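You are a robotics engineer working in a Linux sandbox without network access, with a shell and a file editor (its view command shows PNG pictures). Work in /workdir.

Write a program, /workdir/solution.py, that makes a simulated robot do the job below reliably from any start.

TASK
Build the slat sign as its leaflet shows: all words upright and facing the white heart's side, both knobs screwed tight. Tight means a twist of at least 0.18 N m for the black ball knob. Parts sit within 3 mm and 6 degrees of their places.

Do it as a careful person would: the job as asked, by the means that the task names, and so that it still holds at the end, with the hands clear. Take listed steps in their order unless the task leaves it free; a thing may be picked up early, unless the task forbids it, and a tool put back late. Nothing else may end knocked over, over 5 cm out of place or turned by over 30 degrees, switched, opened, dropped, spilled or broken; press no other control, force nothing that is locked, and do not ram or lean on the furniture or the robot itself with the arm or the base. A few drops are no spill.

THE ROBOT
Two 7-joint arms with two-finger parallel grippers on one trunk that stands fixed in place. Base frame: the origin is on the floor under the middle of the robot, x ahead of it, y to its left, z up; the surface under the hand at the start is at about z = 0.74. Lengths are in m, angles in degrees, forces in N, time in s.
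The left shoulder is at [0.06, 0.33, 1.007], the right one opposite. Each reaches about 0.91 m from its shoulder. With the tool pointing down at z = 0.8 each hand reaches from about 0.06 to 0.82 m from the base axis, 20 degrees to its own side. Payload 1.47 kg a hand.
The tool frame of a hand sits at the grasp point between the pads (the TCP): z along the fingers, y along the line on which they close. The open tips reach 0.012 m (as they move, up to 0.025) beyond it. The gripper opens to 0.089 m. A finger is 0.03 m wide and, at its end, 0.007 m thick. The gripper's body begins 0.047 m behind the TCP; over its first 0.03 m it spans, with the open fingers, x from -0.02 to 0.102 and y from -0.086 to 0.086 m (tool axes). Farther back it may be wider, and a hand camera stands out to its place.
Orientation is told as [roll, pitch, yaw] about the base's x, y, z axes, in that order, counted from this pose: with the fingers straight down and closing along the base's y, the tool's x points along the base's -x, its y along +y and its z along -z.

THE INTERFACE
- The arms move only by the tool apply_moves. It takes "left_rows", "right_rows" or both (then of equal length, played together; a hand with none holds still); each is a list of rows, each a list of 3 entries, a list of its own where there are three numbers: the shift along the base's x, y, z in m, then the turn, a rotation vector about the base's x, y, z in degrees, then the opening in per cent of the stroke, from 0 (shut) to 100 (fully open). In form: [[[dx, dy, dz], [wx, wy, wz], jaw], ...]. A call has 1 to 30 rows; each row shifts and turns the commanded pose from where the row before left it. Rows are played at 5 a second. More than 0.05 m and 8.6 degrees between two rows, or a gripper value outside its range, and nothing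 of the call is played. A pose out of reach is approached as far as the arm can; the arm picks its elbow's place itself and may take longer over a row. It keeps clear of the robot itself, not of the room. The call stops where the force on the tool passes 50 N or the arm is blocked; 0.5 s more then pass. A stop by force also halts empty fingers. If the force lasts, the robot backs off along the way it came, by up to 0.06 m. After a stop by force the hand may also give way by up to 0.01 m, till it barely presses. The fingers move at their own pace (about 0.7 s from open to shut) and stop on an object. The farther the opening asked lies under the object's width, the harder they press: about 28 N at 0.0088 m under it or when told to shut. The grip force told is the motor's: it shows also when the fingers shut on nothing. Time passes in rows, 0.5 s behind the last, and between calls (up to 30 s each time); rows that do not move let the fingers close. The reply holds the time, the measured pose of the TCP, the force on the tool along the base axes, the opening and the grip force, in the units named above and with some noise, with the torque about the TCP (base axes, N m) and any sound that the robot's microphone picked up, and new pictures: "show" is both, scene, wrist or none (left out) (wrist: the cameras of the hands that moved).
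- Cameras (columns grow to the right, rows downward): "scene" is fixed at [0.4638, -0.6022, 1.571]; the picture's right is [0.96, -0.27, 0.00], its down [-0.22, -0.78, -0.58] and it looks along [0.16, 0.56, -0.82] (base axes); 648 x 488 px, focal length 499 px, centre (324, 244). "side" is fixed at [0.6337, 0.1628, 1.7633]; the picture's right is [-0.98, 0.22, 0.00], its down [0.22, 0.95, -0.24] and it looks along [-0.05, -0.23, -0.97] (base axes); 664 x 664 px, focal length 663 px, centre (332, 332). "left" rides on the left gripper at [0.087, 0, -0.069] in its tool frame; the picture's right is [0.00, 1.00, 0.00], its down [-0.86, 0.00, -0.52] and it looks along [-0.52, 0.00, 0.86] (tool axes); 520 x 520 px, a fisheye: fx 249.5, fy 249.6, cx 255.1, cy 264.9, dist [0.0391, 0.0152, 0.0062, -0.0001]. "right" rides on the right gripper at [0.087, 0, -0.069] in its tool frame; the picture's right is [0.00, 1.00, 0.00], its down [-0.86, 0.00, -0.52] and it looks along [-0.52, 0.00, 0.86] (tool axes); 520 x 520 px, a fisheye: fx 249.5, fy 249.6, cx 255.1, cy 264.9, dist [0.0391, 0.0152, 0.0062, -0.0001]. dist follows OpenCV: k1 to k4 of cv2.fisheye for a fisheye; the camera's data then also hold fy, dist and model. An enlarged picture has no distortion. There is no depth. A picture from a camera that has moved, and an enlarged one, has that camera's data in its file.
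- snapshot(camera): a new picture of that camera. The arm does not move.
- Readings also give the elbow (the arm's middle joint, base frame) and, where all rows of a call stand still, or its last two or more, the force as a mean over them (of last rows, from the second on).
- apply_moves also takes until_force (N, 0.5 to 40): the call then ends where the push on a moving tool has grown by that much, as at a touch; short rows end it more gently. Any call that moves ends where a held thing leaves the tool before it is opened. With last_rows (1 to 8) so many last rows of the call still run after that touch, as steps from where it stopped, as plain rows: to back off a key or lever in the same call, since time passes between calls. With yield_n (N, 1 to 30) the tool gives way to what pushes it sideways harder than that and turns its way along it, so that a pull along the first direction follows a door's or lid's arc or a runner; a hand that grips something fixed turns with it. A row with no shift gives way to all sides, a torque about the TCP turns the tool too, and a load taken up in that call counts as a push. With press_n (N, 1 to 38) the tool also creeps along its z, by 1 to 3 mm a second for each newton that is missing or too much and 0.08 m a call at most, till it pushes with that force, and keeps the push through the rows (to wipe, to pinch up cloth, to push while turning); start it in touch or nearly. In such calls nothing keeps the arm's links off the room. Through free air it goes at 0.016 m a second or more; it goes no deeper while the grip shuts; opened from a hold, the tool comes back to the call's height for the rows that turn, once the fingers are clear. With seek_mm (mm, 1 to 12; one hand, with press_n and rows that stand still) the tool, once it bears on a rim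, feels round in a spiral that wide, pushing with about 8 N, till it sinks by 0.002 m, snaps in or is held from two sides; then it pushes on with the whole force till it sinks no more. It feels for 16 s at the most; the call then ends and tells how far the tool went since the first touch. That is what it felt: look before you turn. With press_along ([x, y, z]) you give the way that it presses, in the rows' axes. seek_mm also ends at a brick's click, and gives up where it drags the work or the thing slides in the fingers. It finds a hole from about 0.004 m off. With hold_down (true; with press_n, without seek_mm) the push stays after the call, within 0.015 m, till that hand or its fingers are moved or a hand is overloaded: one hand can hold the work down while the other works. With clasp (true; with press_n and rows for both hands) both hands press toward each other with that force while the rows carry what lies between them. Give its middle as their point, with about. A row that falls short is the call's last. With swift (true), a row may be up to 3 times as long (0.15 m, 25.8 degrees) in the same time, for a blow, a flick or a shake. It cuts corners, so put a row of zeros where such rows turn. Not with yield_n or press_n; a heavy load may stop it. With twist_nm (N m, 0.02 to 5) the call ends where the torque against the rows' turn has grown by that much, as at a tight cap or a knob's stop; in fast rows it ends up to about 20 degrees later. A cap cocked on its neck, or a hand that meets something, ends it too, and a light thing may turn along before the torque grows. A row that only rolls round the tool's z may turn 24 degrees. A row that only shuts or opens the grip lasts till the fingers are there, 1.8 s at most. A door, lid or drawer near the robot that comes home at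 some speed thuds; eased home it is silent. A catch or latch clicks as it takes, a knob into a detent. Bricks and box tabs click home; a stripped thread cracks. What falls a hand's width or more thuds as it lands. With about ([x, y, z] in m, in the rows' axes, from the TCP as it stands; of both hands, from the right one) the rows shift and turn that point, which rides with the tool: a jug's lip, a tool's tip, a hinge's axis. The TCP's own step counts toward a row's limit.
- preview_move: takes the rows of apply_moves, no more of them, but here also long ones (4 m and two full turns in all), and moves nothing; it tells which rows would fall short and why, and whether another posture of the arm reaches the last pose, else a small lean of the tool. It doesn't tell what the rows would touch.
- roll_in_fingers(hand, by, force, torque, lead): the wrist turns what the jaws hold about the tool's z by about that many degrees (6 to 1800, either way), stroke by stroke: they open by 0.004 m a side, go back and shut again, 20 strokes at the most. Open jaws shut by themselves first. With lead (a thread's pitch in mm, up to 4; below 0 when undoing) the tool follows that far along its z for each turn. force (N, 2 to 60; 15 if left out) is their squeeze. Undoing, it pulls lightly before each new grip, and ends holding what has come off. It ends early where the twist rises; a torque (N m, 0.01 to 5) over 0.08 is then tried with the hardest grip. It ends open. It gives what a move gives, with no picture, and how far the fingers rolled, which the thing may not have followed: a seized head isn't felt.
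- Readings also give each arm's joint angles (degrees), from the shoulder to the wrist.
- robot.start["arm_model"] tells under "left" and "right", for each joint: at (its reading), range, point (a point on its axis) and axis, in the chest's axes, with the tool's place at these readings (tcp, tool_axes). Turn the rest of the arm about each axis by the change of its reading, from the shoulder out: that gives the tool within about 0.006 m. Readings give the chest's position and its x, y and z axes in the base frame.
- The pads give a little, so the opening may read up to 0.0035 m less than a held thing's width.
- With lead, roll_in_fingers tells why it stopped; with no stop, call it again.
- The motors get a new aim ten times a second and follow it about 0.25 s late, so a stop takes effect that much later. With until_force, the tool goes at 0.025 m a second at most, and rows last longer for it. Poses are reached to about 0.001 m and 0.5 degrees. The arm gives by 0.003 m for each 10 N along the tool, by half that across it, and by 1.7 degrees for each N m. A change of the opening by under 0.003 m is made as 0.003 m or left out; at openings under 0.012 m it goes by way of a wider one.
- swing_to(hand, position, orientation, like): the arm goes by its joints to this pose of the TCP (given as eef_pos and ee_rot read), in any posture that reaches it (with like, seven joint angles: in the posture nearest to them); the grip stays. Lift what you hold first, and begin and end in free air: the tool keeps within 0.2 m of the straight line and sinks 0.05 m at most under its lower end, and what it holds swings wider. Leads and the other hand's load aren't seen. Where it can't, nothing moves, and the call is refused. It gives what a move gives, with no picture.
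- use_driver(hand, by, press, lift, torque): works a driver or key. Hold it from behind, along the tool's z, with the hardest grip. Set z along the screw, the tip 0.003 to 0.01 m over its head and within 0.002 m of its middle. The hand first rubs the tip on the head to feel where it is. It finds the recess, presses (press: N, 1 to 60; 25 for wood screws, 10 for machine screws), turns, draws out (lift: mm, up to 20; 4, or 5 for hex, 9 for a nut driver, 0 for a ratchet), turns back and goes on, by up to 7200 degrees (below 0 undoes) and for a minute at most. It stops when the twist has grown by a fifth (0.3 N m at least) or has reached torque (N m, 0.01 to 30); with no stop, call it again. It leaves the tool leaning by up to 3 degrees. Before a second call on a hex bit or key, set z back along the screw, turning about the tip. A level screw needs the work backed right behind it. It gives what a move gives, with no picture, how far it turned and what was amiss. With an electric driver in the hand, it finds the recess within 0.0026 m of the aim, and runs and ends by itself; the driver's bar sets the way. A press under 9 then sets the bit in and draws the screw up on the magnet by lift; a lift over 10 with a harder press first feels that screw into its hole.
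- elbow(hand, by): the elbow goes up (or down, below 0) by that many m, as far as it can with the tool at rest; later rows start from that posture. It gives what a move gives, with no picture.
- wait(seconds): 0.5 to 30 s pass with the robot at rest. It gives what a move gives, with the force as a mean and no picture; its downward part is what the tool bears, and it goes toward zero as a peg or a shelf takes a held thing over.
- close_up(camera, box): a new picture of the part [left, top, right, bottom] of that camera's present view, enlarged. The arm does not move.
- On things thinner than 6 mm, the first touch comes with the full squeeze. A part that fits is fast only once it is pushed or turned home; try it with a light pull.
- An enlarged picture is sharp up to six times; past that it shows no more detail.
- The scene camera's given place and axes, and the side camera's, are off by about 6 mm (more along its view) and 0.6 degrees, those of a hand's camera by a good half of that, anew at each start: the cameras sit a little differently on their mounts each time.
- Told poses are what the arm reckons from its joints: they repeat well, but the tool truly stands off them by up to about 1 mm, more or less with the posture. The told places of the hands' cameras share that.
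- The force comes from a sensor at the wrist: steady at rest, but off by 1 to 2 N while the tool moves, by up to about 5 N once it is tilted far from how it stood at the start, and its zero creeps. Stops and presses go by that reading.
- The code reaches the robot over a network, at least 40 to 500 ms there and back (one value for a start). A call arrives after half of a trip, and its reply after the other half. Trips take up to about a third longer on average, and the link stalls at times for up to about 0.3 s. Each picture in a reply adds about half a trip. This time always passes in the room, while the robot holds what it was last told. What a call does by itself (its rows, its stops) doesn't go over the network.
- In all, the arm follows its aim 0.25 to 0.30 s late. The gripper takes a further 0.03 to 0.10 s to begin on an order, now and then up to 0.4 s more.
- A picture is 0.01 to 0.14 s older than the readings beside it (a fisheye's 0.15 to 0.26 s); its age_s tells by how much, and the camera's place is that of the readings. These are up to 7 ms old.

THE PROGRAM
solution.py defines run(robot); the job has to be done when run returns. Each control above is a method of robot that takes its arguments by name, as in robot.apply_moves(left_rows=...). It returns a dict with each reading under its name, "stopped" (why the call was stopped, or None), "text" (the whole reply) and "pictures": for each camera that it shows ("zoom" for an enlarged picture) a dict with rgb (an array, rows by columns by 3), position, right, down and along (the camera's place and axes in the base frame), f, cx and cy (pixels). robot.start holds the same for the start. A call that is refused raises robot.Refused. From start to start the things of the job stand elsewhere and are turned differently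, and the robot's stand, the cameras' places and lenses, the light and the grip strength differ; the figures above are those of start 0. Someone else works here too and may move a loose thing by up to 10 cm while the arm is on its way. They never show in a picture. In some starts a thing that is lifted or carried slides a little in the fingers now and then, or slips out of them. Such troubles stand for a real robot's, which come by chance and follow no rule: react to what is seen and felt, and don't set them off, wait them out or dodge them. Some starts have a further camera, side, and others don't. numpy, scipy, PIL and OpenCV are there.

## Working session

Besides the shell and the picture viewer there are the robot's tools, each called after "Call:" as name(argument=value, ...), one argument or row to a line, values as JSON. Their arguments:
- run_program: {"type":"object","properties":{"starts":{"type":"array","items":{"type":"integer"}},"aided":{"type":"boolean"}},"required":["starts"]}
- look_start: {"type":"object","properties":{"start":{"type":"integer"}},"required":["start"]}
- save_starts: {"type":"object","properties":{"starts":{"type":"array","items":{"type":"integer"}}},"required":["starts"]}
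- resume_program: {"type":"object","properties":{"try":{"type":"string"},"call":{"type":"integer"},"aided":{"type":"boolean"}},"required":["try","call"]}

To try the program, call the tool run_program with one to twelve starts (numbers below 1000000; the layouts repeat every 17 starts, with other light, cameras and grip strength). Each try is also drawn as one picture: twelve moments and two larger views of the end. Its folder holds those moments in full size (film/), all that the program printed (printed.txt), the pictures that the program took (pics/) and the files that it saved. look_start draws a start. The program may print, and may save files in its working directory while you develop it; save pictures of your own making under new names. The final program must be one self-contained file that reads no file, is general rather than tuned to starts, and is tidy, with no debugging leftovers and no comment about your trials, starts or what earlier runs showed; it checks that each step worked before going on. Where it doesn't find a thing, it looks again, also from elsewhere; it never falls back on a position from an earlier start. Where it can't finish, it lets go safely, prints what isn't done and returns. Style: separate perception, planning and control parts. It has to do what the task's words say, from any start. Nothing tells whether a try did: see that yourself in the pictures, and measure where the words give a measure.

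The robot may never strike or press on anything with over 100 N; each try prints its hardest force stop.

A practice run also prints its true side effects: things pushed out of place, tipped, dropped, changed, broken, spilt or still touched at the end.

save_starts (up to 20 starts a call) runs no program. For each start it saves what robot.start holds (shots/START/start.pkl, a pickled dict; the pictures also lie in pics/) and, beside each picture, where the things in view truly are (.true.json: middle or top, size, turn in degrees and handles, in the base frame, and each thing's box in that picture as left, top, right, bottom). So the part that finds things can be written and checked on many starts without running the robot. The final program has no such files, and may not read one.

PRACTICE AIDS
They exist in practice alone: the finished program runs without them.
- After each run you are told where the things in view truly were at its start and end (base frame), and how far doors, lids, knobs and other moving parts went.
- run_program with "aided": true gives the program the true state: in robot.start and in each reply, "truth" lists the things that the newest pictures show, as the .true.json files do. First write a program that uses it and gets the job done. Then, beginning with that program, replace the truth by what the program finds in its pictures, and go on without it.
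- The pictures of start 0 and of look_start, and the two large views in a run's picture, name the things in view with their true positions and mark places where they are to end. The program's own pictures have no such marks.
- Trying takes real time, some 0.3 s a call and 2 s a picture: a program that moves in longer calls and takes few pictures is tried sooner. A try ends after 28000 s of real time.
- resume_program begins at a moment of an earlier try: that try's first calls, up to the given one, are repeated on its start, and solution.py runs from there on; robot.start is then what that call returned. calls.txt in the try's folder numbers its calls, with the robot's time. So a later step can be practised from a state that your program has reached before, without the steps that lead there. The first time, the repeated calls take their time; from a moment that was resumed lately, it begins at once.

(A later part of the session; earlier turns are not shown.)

```bash
cd /workdir && cat src/d_fit.py src/e_find.py src/e_orient.py
```

```text
# ======================================================================================
# Perception: fitting a shape's edges to pictures
# ======================================================================================

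ANY_MOVE = (0, 1, 2, 3, 4, 5)  # shifts along x, y, z, then turns about them
LEVEL_MOVE = (0, 1, 2, 5)
BETWEEN_PADS = (0, 1, 2, 4, 5)
SLIDE = (0, 1, 5)
SHIFT = (0, 1, 2)


@dataclass
class Fit:
    pose: np.ndarray
    outline: float = 0.0  # the share of the shape's outline that the pictures bear out
    detail: float = 0.0  # how closely they bear out all of its sharp edges, 0 to 1
    evidence: float = 0.0  # how many more spots on those edges are seen than missed
    fill: float = 0.0  # the share of it that shows its colour

    @property
    def quality(self):
        return self.outline * min(self.fill / 0.8, 1.0)


def hidden(points, eye, solids):
    """Whether one of the solids, each a pose and a box, lies between the points and the eye."""
    result = np.zeros(len(points), bool)
    for place, (low, high) in solids:
        back = inverse(place)
        start = apply(back, points)
        way = apply(back, eye) - start + 1e-12
        a, b = (low - start) / way, (high - start) / way
        enter, leave = np.minimum(a, b).max(axis=1), np.maximum(a, b).min(axis=1)
        result |= (enter < leave) & (leave > 0) & (enter < 1)
    return result


def round_outline(shape, place, view, solids):
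    points = apply(place, shape.surface)
    sight = axes_zx(place[:3, 3] - view.position, view.pose[:3, 0])
    x, y, depth = ((points - view.position) @ sight).T
    sectors = np.degrees(np.arctan2(y, x)) // 7.5
    order = np.lexsort((-np.hypot(x, y) / depth, sectors))
    points = points[order[np.unique(sectors[order], return_index=True)[1]]]
    across = unit(np.cross(np.roll(points, -1, axis=0) - np.roll(points, 1, axis=0), points - view.position))
    keep = view.sees(points) & ~hidden(points, view.position, solids)
    return points[keep], np.cross(sight[:, 2], across)[keep], across[keep], keep[keep], ~keep[keep]


def visible_edges(shape, place, view, solids):
    """Edge spots that a view shows: places, directions along and across, which are outline, which soft."""
    if shape.edges is None:
        return round_outline(shape, place, view, solids)
    edges, r = shape.edges, place[:3, :3]
    points, a, b = apply(place, edges[:, :3]), edges[:, 3:6] @ r.T, edges[:, 6:9] @ r.T
    sight = unit(view.position - points)
    facing_a, facing_b = np.sum(a * sight, axis=1), np.sum(b * sight, axis=1)
    outline = facing_a * facing_b < 0
    keep = outline | ((np.minimum(facing_a, facing_b) > 0.08) & (edges[:, 10] > 0))
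    edges, points, a, b, sight, outline = (x[keep] for x in (edges, points, a, b, sight, outline))
    along, out = unit(np.cross(a, b)), unit(a + b)
    across = unit(np.cross(along, sight))
    across *= np.where(np.sum(across * out, axis=1) < 0, -1, 1)[:, None]
    points = points + edges[:, 9:10] * np.where(outline[:, None], across, out)
    own = [(place, box) for box in shape.boxes]
    keep = view.sees(points) & ~hidden(points + out * (0.0004 + 0.5 * edges[:, 9:10]), view.position, own + list(solids))
    soft = (edges[:, 9] > 0) & ~outline
    return points[keep], along[keep], across[keep], (outline & (edges[:, 11] > 0))[keep], soft[keep]


def edge_offsets(view, colour, spots, reach):
    """Looks across each edge spot for the picture's edge. Gives its offset and its strength."""
    points, along, across, outline, _ = spots
    pixel = np.linalg.norm(points - view.position, axis=1).mean() / view.focal[0]
    reach = max(reach, 2 * pixel)
    step = max(reach / 14, 0.6 * pixel)
    ticks = np.arange(-int(reach / step) - 4, int(reach / step) + 5) * step
    probes = (points[:, None, None] + across[:, None, None] * ticks[:, None, None]
              + along[:, None, None] * np.arange(-2, 3)[:, None] * max(pixel, 0.0003))
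    pixels = view.project(probes)
    profile = np.sqrt(read_pixels(view.rgb, pixels).mean(axis=2) + 8) * 20
    strength = np.linalg.norm(ndimage.gaussian_filter1d(profile, 1.2, axis=1, order=1, mode="nearest"), axis=2)
    appeal = np.minimum(strength, 12 + 0.2 * strength) * np.exp(-0.7 * (ticks / reach) ** 2)
    inside = read_pixels(view.colour(colour), pixels).mean(axis=2) / 255
    fall = -ndimage.gaussian_filter1d(inside, 2.0, axis=1, order=1, mode="nearest") * 5
    appeal[outline] *= np.clip(fall[outline] + 0.25, 0.03, 1)
    appeal[:, 1:-1] *= (strength[:, 1:-1] >= strength[:, :-2]) & (strength[:, 1:-1] >= strength[:, 2:])
    appeal *= ndimage.minimum_filter1d(read_pixels(view.clear, pixels).min(axis=2), 7, axis=1)
    best = appeal[:, 3:-3].argmax(axis=1) + 3
    rows = np.arange(len(points))
    before, peak, after = (strength[rows, best + k] for k in (-1, 0, 1))
    offset = ticks[best] + step * np.clip(0.5 * (after - before) / (2 * peak - before - after + 1e-6), -0.5, 0.5)
    return offset, peak * (appeal[rows, best] > 0), pixel


def colour_fill(shape, colour, place, views, solids):
    """The share of a shape that shows its colour in the views."""
    inset = 0.007 if shape is KNOB else 0.002
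    points = apply(place, box_surface(shape.boxes[0][0] + inset, shape.boxes[0][1] - inset, shape.size.max() / 12))
    seen = [view.sees(points) & ~hidden(points, view.position, solids) for view in views]
    shown = np.concatenate([view.sample(view.colour(colour), points[mask]) for view, mask in zip(views, seen)])
    return shown.sum() / 255 / max(len(shown), 1)


def fit_edges(shape, colour, place, views, moves=ANY_MOVE, reach=0.006, solids=(), axes=np.eye(3), finest=0.0008):
    """Moves a shape until its edges lie on those in the views. The allowed moves are told in the given axes."""
    reaches = [reach] + list(np.geomspace(reach, finest, 2 + int(2 * np.log2(reach / finest)))) + [finest]
    for reach in reaches:
        middle = apply(place, shape.middle)
        rows = []
        for view in views:
            spots = visible_edges(shape, place, view, solids)
            points, _, across, outline, soft = spots
            if len(points) >= 5:
                offset, strength, pixel = edge_offsets(view, colour, spots, reach)
                rows.append((np.c_[across @ axes, np.cross(points - middle, across) @ axes][:, moves], offset,
                             strength, np.full(len(points), max(reach / 3, 0.6 * pixel)), outline, soft))
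        if not rows:
            return Fit(place)
        slopes, offsets, strengths, scales, outline, soft = map(np.concatenate, zip(*rows))
        trust = np.clip((strengths - 1.2) / 4, 0, 1) * np.where(soft, 0.2, 1)
        stiffness = np.diag(np.r_[[1.0] * 3, [shape.size.max() ** 2 / 16] * 3][list(moves)]) / reach ** 2
        change = np.zeros(len(moves))
        for widen in (3, 2, 1, 1, 1):
            weights = trust / (scales ** 2 + (offsets - slopes @ change) ** 2 / widen ** 2)
            change = np.linalg.solve((slopes.T * weights) @ slopes + stiffness, (slopes.T * weights) @ offsets)
        full = np.zeros(6)
        full[list(moves)] = change
        place = shifted(turned(place, axes @ np.degrees(full[3:]), middle), axes @ full[:3])
    misses = np.where(trust > 0.15, np.abs(offsets - slopes @ change) / scales, np.inf)
    return Fit(place, np.sum(misses[outline] < 2) / (outline.sum() + 3), np.mean(1 / (1 + misses[~soft] ** 2)),
               np.sum(np.sign(1.5 - misses[~soft])), colour_fill(shape, colour, place, views, solids))


# ======================================================================================
# Perception: finding things on the table
# ======================================================================================

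CELL = 0.003
PART_COLOURS = ("brown", "green", "white", "black")
RESTING = {FOOT: [(0, 0, 0)],
           POST: [(0, 0, 0), (0, 90, 0), (120 / 3 ** 0.5,) * 3, (0, 60, 0), (0, 45, 0), (0, 30, 0)],
           SLAT: [(0, 0, 0), (90, 0, 0), (0, 90, 0), (0, 20, 0), (0, 45, 0)],
           RAIL: [(0, 0, 0), (90, 0, 0), (0, 12, 0), (0, 35, 0)],
           KNOB: [(0, 0, 0)]}  # turns into the ways in which a part may stand, lie or lean


def nearest_views(views, point, count):
    seeing = [view for view in views if view.sees(point[None])[0]]
    return sorted(seeing, key=lambda view: np.linalg.norm(view.position - point))[:count]


def colour_share(views, colour, points):
    """For each point, the share of the views that show the colour there."""
    votes, weights = 0.0, 0.5
    for view in views:
        pixels = view.project(points)
        seen = read_pixels(view.clear, pixels).astype(float)
        votes, weights = votes + seen * read_pixels(view.colour(colour), pixels) / 255, weights + seen
    return votes / weights


def find_board(views, height):
    grid = level_grid(height, CELL)
    labels, _ = ndimage.label(ndimage.binary_opening(colour_share(views, "blue", grid) > 0.5, iterations=2))
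    sizes = np.bincount(labels.ravel())
    corners = cv2.boxPoints(cv2.minAreaRect(grid[(labels > 0) & (sizes[labels] > 1500)][:, :2].astype(np.float32)))
    across = min(corners[1] - corners[0], corners[2] - corners[1], key=np.linalg.norm)
    rough = pose(np.r_[corners.mean(axis=0), height], rot(EZ * heading(across)))
    board = fit_edges(BOARD, "blue", rough, views, SLIDE, reach=0.012, finest=0.002).pose
    pegs = np.mean(BOARD.boxes[1:], axis=1)
    return min(board, board @ HALF_TURN, key=lambda place: colour_share(views, "blue", apply(place, pegs)).mean())


def find_leaflet(views, table_z):
    """Finds the leaflet by its lower edge: white paper above, none on the table before it or to its sides."""
    grid = level_grid(table_z, CELL)
    paper, ground = (colour_share(views, "white", grid + EZ * up).astype(np.float32) for up in (0.005, 0.0))
    along = np.linspace(-0.2, 0.2, 21)
    inside = np.c_[np.full(21, 0.003), along]
    outside = np.r_[inside - (0.012, 0), [(x, y) for x in (0.003, 0.01) for y in (-0.23, -0.22, 0.22, 0.23)]]
    seeds = np.argwhere(paper > 0.5)[::2]
    guesses = []
    for yaw in np.arange(-60, 60, 1.5):
        high, low = (read_pixels(image, (seeds[:, None] + spots @ rot(EZ * yaw)[:2, :2].T / CELL)[..., ::-1])
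                     for image, spots in ((paper, inside), (ground, outside)))
        scores = high.mean(axis=1) - low.mean(axis=1)
        guesses.append((scores.max(), pose(grid[tuple(seeds[scores.argmax()])], rot(EZ * yaw) @ rot(EY * LEAFLET_LEAN))))
    rough = max(guesses, key=lambda guess: guess[0])[1]
    return fit_edges(LEAFLET, "white", rough, views, SLIDE, reach=0.015, finest=0.003).pose


class Votes:
    """For each cell of the space over the table, the share of the views that show each colour there."""

    def __init__(self, views, board):
        self.board, self.table_z = board, board[2, 3] - BOARD_THICKNESS
        ground = level_grid(self.table_z + CELL / 2, CELL)
        rows, columns = np.array(ground.shape[:2]) // 8
        coarse = ground[:8 * rows:8, :8 * columns:8] + 3.5 * CELL * (EX + EY)
        self.origin = ground[0, 0]
        self.shares = np.zeros((len(PART_COLOURS), 8 * rows, 8 * columns, 72), np.uint8)
        layers = []
        for view in views:
            steep = view.rays(np.dstack(np.indices(view.clear.shape)[::-1])) @ view.pose[2, :3] < -0.5
            seen = view.clear * steep
            layers.append((view, seen, np.dstack([view.colour(name) * seen for name in PART_COLOURS])))
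        for level in range(self.shares.shape[3]):
            votes = np.zeros((8 * rows, 8 * columns, len(PART_COLOURS)), np.uint16)
            count = np.zeros(votes.shape[:2], np.uint8)
            for view, seen, colours in layers:
                pixels = cv2.resize(view.project(coarse + EZ * CELL * level).astype(np.float32), None, fx=8, fy=8)
                votes += cv2.remap(colours, pixels, None, cv2.INTER_LINEAR)
                count += cv2.remap(seen, pixels, None, cv2.INTER_LINEAR)
            self.shares[..., level] = np.minimum(votes.transpose(2, 0, 1) / (count + np.float32(0.7)), 255)

    def unexplained(self, shares, solids):
        """A colour's shares without the cells of known solids, and the spots at which it stands out."""
        cells = np.argwhere(shares > 60)
        points = self.origin + CELL * cells
        taken = box_distance(points, self.board, BENCH + [(-0.05, 0.08, 0), (0, -0.08, 1)]) > 0
        for place, box in solids:
            taken |= box_distance(points, place, box) < 0.003
        free = shares.copy()
        free[tuple(cells[taken].T)] = 0
        surround = np.mean([shares[tuple(np.clip(cells + step, 0, np.array(shares.shape) - 1).T)]
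                            for step in itertools.product((-14, 0, 14), (-14, 0, 14), (0,))], axis=0)
        return free, points[free[tuple(cells.T)] > np.maximum(130, surround + 50)]

    def candidates(self, shape, colour, solids):
        """Scored poses at which the shape is filled with its colour and not flanked by it."""
        shares = self.shares[PART_COLOURS.index(colour)]
        free, seeds = self.unexplained(shares, solids)
        if not len(seeds):
            return []
        half, inset = shape.size / 2, 0.0065 if shape is KNOB else 0.003
        inside = box_surface(inset - half, half - inset, 0.016)
        around = box_surface(inset - half - 0.011, half - inset + 0.011, 0.02)
        around = around[np.sum(np.abs(around) > half, axis=1) == 1]

        def score(middles, turns, order):
            filled, flanked = (ndimage.map_coordinates(
                volume, (middles[:, :, None] + turns @ spots.T - self.origin[:, None]).transpose(1, 0, 2) / CELL,
                order=order, mode="nearest") for volume, spots in ((free, inside), (shares, around)))
            sideways = 1.15 - np.abs(turns[:, 2]) @ (np.abs(around) > half).T
            lowest = middles[:, 2] - np.abs(turns[:, 2]) @ half - self.table_z
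            return ((filled.mean(axis=1) - 0.9 * np.average(flanked, axis=1, weights=sideways)) / 255
                    - 30 * np.abs(lowest - np.clip(lowest, -0.002, 0.035)))

        random = np.random.default_rng(0)
        seeds = random.permutation(seeds)[:1200]
        tries = [rot(EZ * yaw) @ rot(rest) for rest in RESTING[shape]
                 for yaw in range(0, 1 if shape is KNOB else 360, 24)]
        scores = np.array([score(seeds, np.tile(turn, (len(seeds), 1, 1)), 0) for turn in tries])
        best = spread_out(seeds, scores.max(axis=0), 0.008, 80)
        middles, turns = seeds[best], np.array(tries)[scores.argmax(axis=0)[best]]
        scores = score(middles, turns, 1)
        levers = np.sqrt(np.sum(half ** 2) - half ** 2)
        may_turn = {KNOB: (0, 0, 0), FOOT: (0, 0, 1)}.get(shape, (1, 1, 1))
        for size in np.geomspace(0.01, 0.001, 160):
            steps = random.normal(0, size, (2, len(middles), 3)) * (random.random((2, len(middles), 3)) < 0.35)
            moved = middles + np.einsum("nij,nj->ni", turns, steps[0])
            swung = turns @ Rotation.from_rotvec(steps[1] * may_turn / levers).as_matrix()
            new = score(moved, swung, 1)
            better = new > scores
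            middles[better], turns[better], scores[better] = moved[better], swung[better], new[better]
        return [(scores[k], pose(middles[k] - turns[k] @ shape.middle, turns[k]))
                for k in spread_out(middles, scores, 0.02, 5) if scores[k] > max(0.15, 0.6 * scores.max())]


def find_part(part, votes, views, solids):
    """The best fit of a part among the places where its colour shows."""
    shape, found = part.shape, [(0.0, Fit(None))]
    length = np.eye(3)[shape.size.argmax()]
    votes.fits = []  #DEV
    for score, place in votes.candidates(shape, part.colour, solids):
        near = nearest_views(views, apply(place, shape.middle), 6)
        tries = [place]
        if shape not in (FOOT, KNOB):
            up = place[2, :3] - length * (place[2, :3] @ length)
            tries += [spun(shape, place, length * np.degrees(np.arctan2(np.cross(side, up) @ length, side @ up)))
                      for side in np.eye(3)[length == 0]]
        for start in tries:
            moves = {FOOT: LEVEL_MOVE, KNOB: SHIFT}.get(shape, ANY_MOVE)
            fit = fit_edges(shape, part.colour, start, near, moves, 0.01, solids, finest=0.002)
            apart = np.all([box_distance(apply(fit.pose, shape.surface), *solid) > 0 for solid in solids], axis=0)
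            votes.fits.append(fit); fit.score = score * apart.mean()  #DEV
            found.append((score * apart.mean() * fit.quality * fit.detail, fit))
    return max(found, key=lambda pair: pair[0])[1]


def spread_out(points, scores, distance, count):
    """The numbers of the best points, no two of them closer than the distance."""
    chosen, scores = [], scores.copy()
    while len(chosen) < count and np.isfinite(scores.max()):
        chosen.append(scores.argmax())
        scores[np.linalg.norm(points - points[chosen[-1]], axis=1) < distance] = -np.inf
    return chosen


# ======================================================================================
# Perception: which way round a part is
# ======================================================================================

WORDS = {  # the ink on each slat, in cells of 2 x 3 mm; the leaflet shows the slats in this order from below
    "brown": """
        ....................##..........................................
        ....................#.....................#.....................
        ...................#................#....##.....................
        ..................##.....###..###...#...##...#..................
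        .................##.##..##.#.##.##...##.#....#..................
        .................#..#..##...#..##....#.##....##.................
        ................##.##.##...##..#....#..#..##.##.................
        ...............##..##..#....#..#....#..##.#.##..................""",
    "green": """
        ................................................................
        ..##.##..###.##....###...##.##.#####.###.###.###.###..##.####...
        .##...#...##..##....##...#..##..#.##...#..##...#.##....#..##....
        ###.......##.###...#.##.....##....##.#....##.##..##....#..##....
        ###..###..#####....#.###....##....##.#....##.#...##....#..##....
        .##..###..##.##...#...##....##....##...#..##.....##....#..##...#
        ..##.##...##..##..#...###...##....##..##..##......##..#...##..##
        ................................................................""",
    "white": """
        ..#............................................#........##......
        ..#............................................#....#...##......
        .##................................................##...##......
        .##..##...#..##..###.#..#..#.....#.#...#..##.#.#...##...###.##..
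        .##...#..##..#...##....#..##.......#...#...#...#...#....##..##..
        .##..##..##......##....##..........#...#...#..##...#....##..##..
        .#...##..##...#..##....##.........##..##..#...##...#....#...##..
        .#...###..####...#......###........###.###.....##..###..#...##..""",
    "black": """
        ...##.###.....###....######.##.#####.#####.#########.####.###...
        ..##...##.....###....##.###..##.###...###...###...##..###..###..
        .###....#......###...#..###..#..###...###...###....#..###..###..
        ####.........##.###.....###.....###.#.###...######....###.###...
        ####..####...#..###.....###.....###...###...######....###.##....
        .###...###..##.#.###....###.....###...###...###....#..###.###...
        .###...##...#....###....###.....###...###...###...##..###..###..
        ...##.###..###...####...####...####...####.###..####..####..###.""",
}
LEGIBLE = 0.5  # the least match of a word that is believed
HEART = np.array([0, -0.021, FOOT_HEIGHT])


def spun(shape, place, vector):
    """The pose of a shape that is turned about its middle, in its own axes."""
    return turned(place, place[:3, :3] @ vector, apply(place, shape.middle))


def levelled(shape, place, tolerance):
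    """The pose with the shape's most upright axis set plumb, if that moves no corner beyond the tolerance."""
    axis = place[:3, 2 if shape is KNOB else np.abs(place[2, :3]).argmax()]
    up = EZ * np.sign(axis[2])
    level = turned(place, unit(np.cross(axis, up)) * angle_between(axis, up), apply(place, shape.middle))
    return level if np.abs(apply(level - place, shape.corners)).max() < tolerance else place


def facing(view, point, normal):
    return unit(view.position - point) @ normal


def strokes(image):
    """A picture of a word without its shading."""
    return (cv2.GaussianBlur(image, (0, 0), 0.7) - cv2.blur(image, (25, 1))).ravel()


def word_match(colour, place, views, solids):
    """How well the front of a slat at about this pose shows its word, up to 1."""
    ink = np.array([[cell == "#" for cell in row] for row in WORDS[colour].split()], float)
    ink = strokes(cv2.resize(-ink if colour == "white" else ink, (128, 24)))
    x, z = np.meshgrid(np.linspace(-0.0635, 0.0635, 128), np.linspace(0.0115, -0.0115, 24))
    front = np.dstack([x, np.full_like(x, -SLAT.size[1] / 2), z]).reshape(-1, 3)
    fronting = [view for view in views if facing(view, place[:3, 3], -place[:3, 1]) > 0.15]
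    best = 0.0
    for view, along, up in itertools.product(fronting, np.linspace(-0.003, 0.003, 7), (-0.0015, 0, 0.0015)):
        points = apply(place, front + (along, 0, up))
        seen = view.sees(points) & ~hidden(points, view.position, solids)
        if seen.mean() > 0.4:
            shown = strokes(view.sample(view.rgb, points)[:, 2].reshape(x.shape).astype(float))[seen]
            best = max(best, np.cov(shown, ink[seen])[0, 1] / (np.hypot(shown.std(), 1.5) * ink[seen].std() + 1e-6))
    return best


def hole_evidence(place, views):
    """Above 0 where the views show a knob's dark hole at this pose, below 0 where they miss it."""
    spokes = np.array([rot(EZ * angle) @ EX for angle in range(0, 360, 20)])
    hole, base = (apply(place, spokes * radius - EZ * KNOB_WAIST) for radius in (0.0012, 0.006))
    darker = [np.median(view.sample(view.rgb, hole)) < 0.72 * np.median(view.sample(view.rgb, base))
              for view in views if facing(view, hole[0], -place[:3, 2]) > 0.4]
    return 2 * np.mean(darker) - 1 if darker else 0.0


def orient_foot(part, views, solids):
    def heart_brightness(place):
        return np.median([view.sample(view.rgb, apply(place, [HEART]))[0, 2] for view in views])

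    return max(part.pose, part.pose @ HALF_TURN, key=heart_brightness), True


def orient_post(part, views, solids):
    tries = [spun(POST, spun(POST, part.pose, EX * flip), EZ * spin) for flip in (0, 180) for spin in (0, 90, 180, 270)]
    fits = [fit_edges(POST, part.colour, place, views, reach=0.005, solids=solids) for place in tries if place[2, 2] > -0.5]
    print("post variants", np.sort([fit.evidence for fit in fits])[::-1][:3])  #DEV
    return max(fits, key=lambda fit: fit.evidence).pose, True


def orient_slat(part, views, solids):
    tries = [spun(SLAT, part.pose, turn) for turn in 180 * np.eye(4, 3)]
    matches = [word_match(part.colour, place, views, solids) for place in tries]
    print("word matches", np.round(matches, 2))  #DEV
    if max(matches) > LEGIBLE:
        return tries[np.argmax(matches)], True
    return max(tries, key=lambda place: 0.1 * place[2, 2]
               - max(facing(view, place[:3, 3], -place[:3, 1]) for view in views)), False


def orient_knob(part, views, solids):
    def merit(fit):
        alone = [fit_edges(KNOB, part.colour, fit.pose, [view], SHIFT, 0.001, solids).detail for view in views]
        return np.mean(alone) + 0.15 * hole_evidence(fit.pose, views)

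    tries = [pose(part.middle, rot(EZ * yaw) @ rot(EY * tilt))
             for tilt in (0, 35, 90, 135, 180) for yaw in range(0, 360 if tilt % 180 else 1, 45)]
    fits = [fit_edges(KNOB, part.colour, place, views, reach=0.002, solids=solids) for place in tries]
    _b = sorted([(round(merit(f), 2), round(angle_between(f.pose[:3, 2], EZ)), tuple(f.pose[:3, 2])) for f in fits])[::-1]; print("knob variants", _b[0][:2], [b[:2] for b in _b if angle_between(b[2], _b[0][2]) > 20][:2])  #DEV
    return max(fits, key=merit).pose, True


def fit_load(load, view, margin):
    """Fits a part in the fingers. That it has slid is believed if that fits better by the margin."""
    shape, place, axes = load.part.shape, view.tool @ load.pose, view.tool[:3, :3]
    end_on = load.width < 0.015  # a slat that shows only its thin side doesn't show a tilt
    moves = {KNOB: SHIFT, POST: ANY_MOVE}.get(shape, LEVEL_MOVE if end_on else BETWEEN_PADS)
    starts = [(place, [move for move in moves if move not in fixed], 0.002) for fixed in ((0, 2, 4), (4,), ())]
    starts += [(shifted(turned(place, axes[:, 1] * tilt, view.tool[:3, 3]), -EZ * drop), moves, 0.004)
               for drop in np.arange(-0.005, 0.03, 0.005) for tilt in ((0, -6, 6) if 4 in moves else (0,))]
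    fits = [fit_edges(shape, load.part.colour, start, [view], free, reach, axes=axes) for start, free, reach in starts]
    print("      evidence", np.round([f.detail for f in fits], 2)[:3], round(max(f.detail for f in fits), 2))  #DEV

    def merit(fit):
        distance, angle = pose_gap(fit.pose, place)
        return fit.detail + margin * (fit is fits[0]) - 10 * min(distance, 0.012) - 0.04 * min(angle, 4)

    best = max(fits, key=merit)
    return best if best.detail + margin > 0.45 and (best.fill > 0.65 or not end_on) else None


def examine(part, views, solids):
    """Fits a part to close views of it. Gives the fit, and whether it is sure which way round the part is."""
    moves = SHIFT if part.shape is KNOB else ANY_MOVE
    rough = max((fit_edges(part.shape, part.colour, part.pose, views, moves, reach, solids) for reach in (0.005, 0.02)),
                key=lambda fit: fit.quality)
    if rough.fill < 0.5:
        return rough, False
    orient = {FOOT: orient_foot, POST: orient_post, SLAT: orient_slat, KNOB: orient_knob}.get(part.shape)
    place, sure = orient(replace(part, pose=rough.pose), views, solids) if orient else (rough.pose, True)
    level = levelled(part.shape, place, 0.004 if part.shape is KNOB else 0.002)
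    return fit_edges(part.shape, part.colour, level, views, ANY_MOVE if level is place else LEVEL_MOVE, 0.0015, solids), sure
```

```bash
cd /workdir && cat src/f_scene.py src/g_arm.py src/h_grasp.py
```

```text
# ======================================================================================
# Perception: what is known of the table
# ======================================================================================

FOUND = 0.5  # the least quality of a fit that is believed


class Scene:
    def __init__(self):
        self.board = self.leaflet = None
        self.foot = Part("foot", FOOT, "brown")
        self.posts = [Part(f"{which} post", POST, "white") for which in ("first", "second")]
        self.slats = [Part(f"{colour} slat", SLAT, colour) for colour in WORDS]
        self.rail = Part("rail", RAIL, "brown")
        self.knobs = [Part(f"{which} knob", KNOB, "black") for which in ("first", "second")]
        self.parts = [self.foot, *self.posts, self.rail, *self.slats, *self.knobs]  # the larger ones first

    @property
    def built(self):
        return [part for part in self.parts if part.seat is not None]

    @property
    def loose(self):
        return [part for part in self.parts if part.seat is None and part is not self.foot]

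    def solids(self, *without):
        """The board, the leaflet and the parts, each as poses with boxes."""
        fixed = [(self.leaflet, EASEL)] + [(self.board, box) for box in BOARD.boxes]
        return fixed + [solid for part in self.parts if part.pose is not None and part not in without
                        for solid in part.solids]

    def sign_corners(self):
        return np.concatenate([apply(part.pose, part.shape.corners) for part in [self.foot] + self.built])

    def put_sign(self, place):
        self.foot.pose = place
        for part in self.built:
            part.pose = place @ part.seat

    def find_sign(self, votes, views, taken):
        """Finds the foot, under whatever is built on it."""
        foot = self.foot
        if self.built:
            starts = [foot.pose] + [min(place, place @ HALF_TURN, key=lambda way: pose_gap(way, foot.pose)[1])
                                    for _, place in votes.candidates(FOOT, foot.colour, taken)]
            fits = [fit_edges(FOOT, foot.colour, start, nearest_views(views, start[:3, 3], 8), LEVEL_MOVE, 0.01,
                              [(start @ part.seat, part.shape.boxes[0]) for part in self.built], finest=0.002)
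                    for start in starts]
            fit = max(fits, key=lambda other: other.quality)
        else:
            fit = find_part(foot, votes, views, taken)
        trace_fit("found", foot, fit)  #DEV
        if fit.quality < FOUND:
            raise Setback("the foot isn't in sight")
        self.put_sign(fit.pose)

    def find_parts(self, views):
        """Finds the sign and all loose parts anew."""
        votes = Votes(views, self.board)
        taken = [(self.leaflet, EASEL + [[-0.008], [0.008]]), (self.board, BOARD.boxes[0] - EZ * 0.003)]
        self.find_sign(votes, views, taken)
        taken += [solid for part in [self.foot] + self.built for solid in part.solids]
        for part in self.loose:
            fit = find_part(part, votes, views, taken)
            part.pose = levelled(part.shape, fit.pose, 0.004) if fit.quality > FOUND else None
            trace_fit("found", part, fit)  #DEV
            if part.pose is not None:
                taken += part.solids

    def refit(self, part, views, moves, reach):
        fit = fit_edges(part.shape, part.colour, part.pose, views, moves, reach, self.solids(part))
        trace_fit("refit", part, fit)  #DEV
        return fit

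    def refit_sign(self, views):
        """Measures the foot, and how the posts stand on it within their play."""
        fit = self.refit(self.foot, views, LEVEL_MOVE, 0.008)
        if fit.quality < FOUND:
            raise Setback("the foot isn't where it was")
        self.put_sign(fit.pose)
        if not self.built:
            self.foot.pose, _ = orient_foot(self.foot, views, ())
        for post in self.posts:
            if post.seat is not None:
                fit = self.refit(post, views, ANY_MOVE, 0.004)
                standing = shifted(fit.pose, EZ * (post.pose[2, 3] - fit.pose[2, 3]))
                if fit.quality > FOUND and pose_gap(standing, post.pose)[0] < 0.004:
                    post.pose = standing

    def sign_shows(self, view):
        """Whether a view shows the sign where it is thought to be."""
        parts = [part for part in [self.foot] + self.built if part.shape is not SLAT]
        fits = [fit_edges(part.shape, part.colour, part.pose, [view], SHIFT, 0.003, self.solids(part), finest=0.0015)
                for part in parts]
        print("   shows", [fit.evidence for fit in fits])  #DEV
        return sum(fit.evidence for fit in fits) >= 0

    def is_reversed(self, slat, views):
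        """Whether the views show a slat's word upside down or on its back."""
        place, sure = orient_slat(slat, views, self.solids(slat))
        return sure and pose_gap(place, slat.pose)[1] > 90

    def fit_over_seat(self, part, views):
        """The best fit of a part in its seat, or stuck on the way down to it."""
        seat, solids = self.foot.pose @ part.seat, self.solids(part)
        travel = POST_TOP + 0.016 - part.seat[2, 3] if part.shape is SLAT else 0.02
        moves = {KNOB: SHIFT, SLAT: (2, 4)}.get(part.shape, ANY_MOVE)
        fits = [fit_edges(part.shape, part.colour, shifted(seat, EZ * height), views, moves, 0.005,
                          solids, self.foot.pose[:3, :3]) for height in np.arange(0, travel, 0.008)]

        def merit(fit):
            legible = part.shape is SLAT and word_match(part.colour, fit.pose, views, solids) > LEGIBLE
            return fit.quality * fit.detail * (1.2 if fit is fits[0] else 1) + legible

        trace_fit("seat", part, max(fits, key=merit))  #DEV
        return max(fits, key=merit)


# ======================================================================================
# Planning: the arms
# ======================================================================================


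class Arm:
    """Kinematics of one arm, from the model that the robot gives."""

    def __init__(self, model, chest):
        self.at = np.array(model["at"])
        self.low, self.high = np.array(model["range"], float).T
        self.points = apply(chest, model["point"])
        self.axes = unit(np.array(model["axis"]) @ chest[:3, :3].T)
        self.tool = chest @ pose(model["tcp"], Rotation.from_matrix(np.transpose(model["tool_axes"])).as_matrix())
        self.shoulder = self.points[0]
        self.postures = {}

    def forward(self, joints):
        """The tool's pose, and a point on each joint's axis and that axis."""
        r, t = np.eye(3), np.zeros(3)
        points, axes = np.empty((7, 3)), np.empty((7, 3))
        for k, change in enumerate(joints - self.at):
            points[k], axes[k] = r @ self.points[k] + t, r @ self.axes[k]
            r = r @ rot(self.axes[k] * change)
            t = points[k] - r @ self.points[k]
        return pose(t, r) @ self.tool, points, axes

    def links(self, joints):
        """Points along the arm, from its foot to the wrist; the last six are on the forearm."""
        points = self.forward(joints)[1]
        corners = [self.shoulder - 0.25 * EZ, self.shoulder, points[2], points[3], points[5], points[6]]
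        return np.concatenate([np.linspace(a, b, count + 1)[1:]
                               for a, b, count in zip(corners, corners[1:], (4, 5, 1, 5, 1))])

    def posture(self, tool):
        """Joint angles that reach a pose with the elbow up and away from the joints' ends, or None."""
        key = np.round(tool * 1000).astype(int).tobytes()
        if key not in self.postures:
            self.postures[key] = self.solve(tool)
        return self.postures[key]

    def solve(self, tool, least_bend=32.0):
        out = tool[:3, 3] - 0.247 * tool[:3, 2] - self.shoulder
        if not 0.17 < np.linalg.norm(out) < 0.73:
            return None
        joints = np.array([heading(out) * self.axes[0, 2], 0.0, 0.0, 100.0, 0.0, 80.0, 0.0])
        now, _, axes = self.forward(joints)
        joints[6] = (heading(tool[:3, 1]) - heading(now[:3, 1])) * np.sign(axes[6, 2])
        for step in range(40):
            joints[6] = (joints[6] + 180) % 360 - 180
            now, points, axes = self.forward(joints)
            error = np.r_[(tool[:3, 3] - now[:3, 3]) / 0.3, cv2.Rodrigues(tool[:3, :3] @ now[:3, :3].T)[0].ravel()]
            slope = np.c_[np.cross(axes, now[:3, 3] - points) / 0.3, axes].T
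            excess = joints[6] - np.clip(joints[6], -160, 160)
            if np.linalg.norm(error) < 0.002 and abs(excess) < 2:
                break
            spare = np.eye(7)[6] * (abs(excess) > 0 and step > 6) + np.eye(7)[2] * (0.02 if step > 6 else 1.0)
            slope, error = np.r_[slope, [spare]], np.r_[error, -np.radians(excess) * spare[6]]
            change = np.degrees(np.linalg.solve(slope.T @ slope + 0.002 * np.eye(7), slope.T @ error))
            joints += change * min(1.0, 25 / (np.abs(change).max() + 1e-9))
            joints[3] = max(joints[3], least_bend)
        else:
            return None
        return joints if np.all((joints > self.low + 8) & (joints < self.high - 8)) else None


# ======================================================================================
# Planning: grasps and seats
# ======================================================================================

FINGER_GAP = 0.006  # between each open finger and the part
HOVER = 0.06  # how far over a grasp the hand stops to look


@dataclass(eq=False)
class Grasp:
    tool: np.ndarray  # the tool's pose in the part's frame
    width: float  # 0 for a mere touch with shut fingers
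    cost: float = 0.0


def opening_for(width):
    return min(width + 2 * FINGER_GAP, STROKE)


def over(tool, height=HOVER):
    """The tool drawn up from a grasp, in the plane of its pads."""
    return shifted(tool, height * unit(EZ - tool[:3, 1] * tool[2, 1]))


def grasp_family(shape, closing, sides, heights, alongs=(0.0,), leans=(0,)):
    """Grasps that close along one direction and come from the given sides.

    A spot just inside the pads' lowest edge or corner lies so far toward that side (height)
    and so far along it, from the part's middle.
    """
    width = 2 * 0.014 if shape is KNOB else shape.size @ np.abs(closing)
    grasps = []
    for side, height, along, lean, flip in itertools.product(sides, heights, alongs, leans, (1, -1)):
        y, z = flip * closing, -rot(closing * lean) @ side
        x = np.cross(y, z)
        spot = shape.middle + side * height + np.cross(closing, side) * along
        tcp = spot - z * (tip_reach(width) - 0.006) + x * 0.009 * np.clip(2 * x @ side, -1, 1)
        cost = abs(lean) / 60 + 50 * abs(along) + 100 * (height - min(heights))
        grasps.append(Grasp(pose(tcp, np.stack([x, y, z], axis=1)), width, cost))
    return grasps


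# Grasps with which a part is built in.
FITTING_GRASPS = {
    FOOT: grasp_family(FOOT, EY, [EZ], [0.001], (0, -0.02, 0.02, -0.04, 0.04)),
    POST: [replace(grasp, cost=grasp.cost + 0.25 * (1 - grasp.tool[0, 0]) + 60 * (grasp.width - 0.026))
           for closing in (EY, EX) for grasp in grasp_family(POST, closing, [EZ], [0.039], leans=(0, -15, 15))],
    SLAT: grasp_family(SLAT, EY, [EZ], [0.007], (0, -0.012, 0.012, -0.03, 0.03)),
    RAIL: grasp_family(RAIL, EY, [EZ, -EZ], [0.0025], (0, -0.02, 0.02, -0.04, 0.04)),
    KNOB: [grasp for yaw in range(0, 180, 30) for grasp in grasp_family(KNOB, rot(EZ * yaw) @ EY, [EZ], [0.0])],
}
# Further grasps, with which it is turned upright.
LEANS = (0, -20, 20, -35, 35, -45, 45, -55, 55)
ALONGS = (0, -0.025, 0.025, -0.05, 0.05)
TURNING_GRASPS = {
    FOOT: [],
    POST: [grasp for closing, side in ((EY, EX), (EX, EY))
           for grasp in grasp_family(POST, closing, [side, -side], [0.0, 0.006], (0, -0.02, 0.02, -0.04, 0.04), LEANS)],
    SLAT: (grasp_family(SLAT, EY, [EZ, -EZ], [0.002, 0.008], ALONGS, LEANS)
           + grasp_family(SLAT, EZ, [EY, -EY], [0.002, 0.0045, 0.0065], ALONGS, LEANS)),
    RAIL: (grasp_family(RAIL, EY, [EZ, -EZ], [0.0025, 0.005], ALONGS, LEANS)
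           + grasp_family(RAIL, EZ, [EY, -EY], [0.003], ALONGS, LEANS)),
    KNOB: (grasp_family(KNOB, EY, [rot(EY * turn) @ EZ for turn in range(-220, 40, 10)], [0.0, 0.0015, 0.003])
           + [grasp for yaw in range(30, 180, 30)
              for grasp in grasp_family(KNOB, rot(EZ * yaw) @ EY, [EZ], [0.0015], leans=(-25, 25))]),
}
# Poses in which the shut fingers press on a slat's upper edge; the farther out, the better.
PRESSES = [Grasp(pose((along, 0, SLAT_HEIGHT / 2 + tip_reach(0)), pointing_down(yaw)), 0.0, -100 * abs(along))
           for along in np.linspace(-0.06, 0.06, 13) for yaw in range(0, 360, 30)]
# The directions of a part that may point up when it is set down, from the best to the worst.
UPS = {
    FOOT: [EZ],
    POST: [EZ, EX, -EX, EY, -EY],
    SLAT: [EZ, EX, -EX, -EZ, EY, -EY],
    RAIL: [EZ, -EZ, EX, -EX, EY, -EY],
    KNOB: [EZ, rot(EY * -18) @ EZ, -EX],  # let go with a slight tilt, it rocks onto its base
}


def plain_grasps(shape):
    return FITTING_GRASPS[shape] + TURNING_GRASPS[shape]


def edge_grasps(shape, place):
    """Grasps that close level on a long part's edges, however it is rolled."""
    length = np.eye(3)[shape.size.argmax()]
    closing = np.cross(place[2, :3], length)
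    if shape is KNOB or np.linalg.norm(closing) < 0.5:
        return []
    return grasp_family(shape, unit(closing), [unit(np.cross(length, closing))], [-0.004, -0.001, 0.002], ALONGS, LEANS[:3])


def seats_of(part, scene):
    """The poses in the foot's frame that the leaflet allows for a part."""
    if part.shape is SLAT:
        return [pose(EZ * (FOOT_HEIGHT + SLAT_HEIGHT * (scene.slats.index(part) + 0.5)))]
    if part.shape is RAIL:
        return [pose(EZ * (POST_TOP + RAIL_HEIGHT / 2), rot(turn)) for turn in 180 * np.eye(4, 3)]
    if part.shape is POST:
        seats = [pose((-TENON_X, 0, FOOT_HEIGHT))]
    else:
        seats = [pose((-TENON_X, 0, POST_TOP + RAIL_HEIGHT + KNOB_WAIST), rot(EZ * yaw)) for yaw in range(0, 360, 90)]
    taken = [other.seat[0, 3] for other in scene.built if other.shape is part.shape]
    return [seat for seat in seats + [HALF_TURN @ seat for seat in seats] if seat[0, 3] not in taken]


def entry_pose(part, seat, scene):
    """The pose over its seat at which a part first meets the tenon, the grooves or the studs."""
    if part.shape is POST:
        return scene.foot.pose @ shifted(seat, EZ * TENON_HEIGHT)
    mouth = (0.0125, 0, POST_HEIGHT) if part.shape is SLAT else (0, 0, POST_HEIGHT + STUD_HEIGHT)
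    a, b = (apply(post.pose, mouth) for post in sorted(scene.posts, key=lambda post: post.seat[0, 3]))
    position = (a + b) / 2 + (b - a) / 2 * seat[0, 3] / TENON_X + EZ * part.shape.size[2] / 2
    return pose(position, axes_zx(EZ, b - a) @ seat[:3, :3])
```

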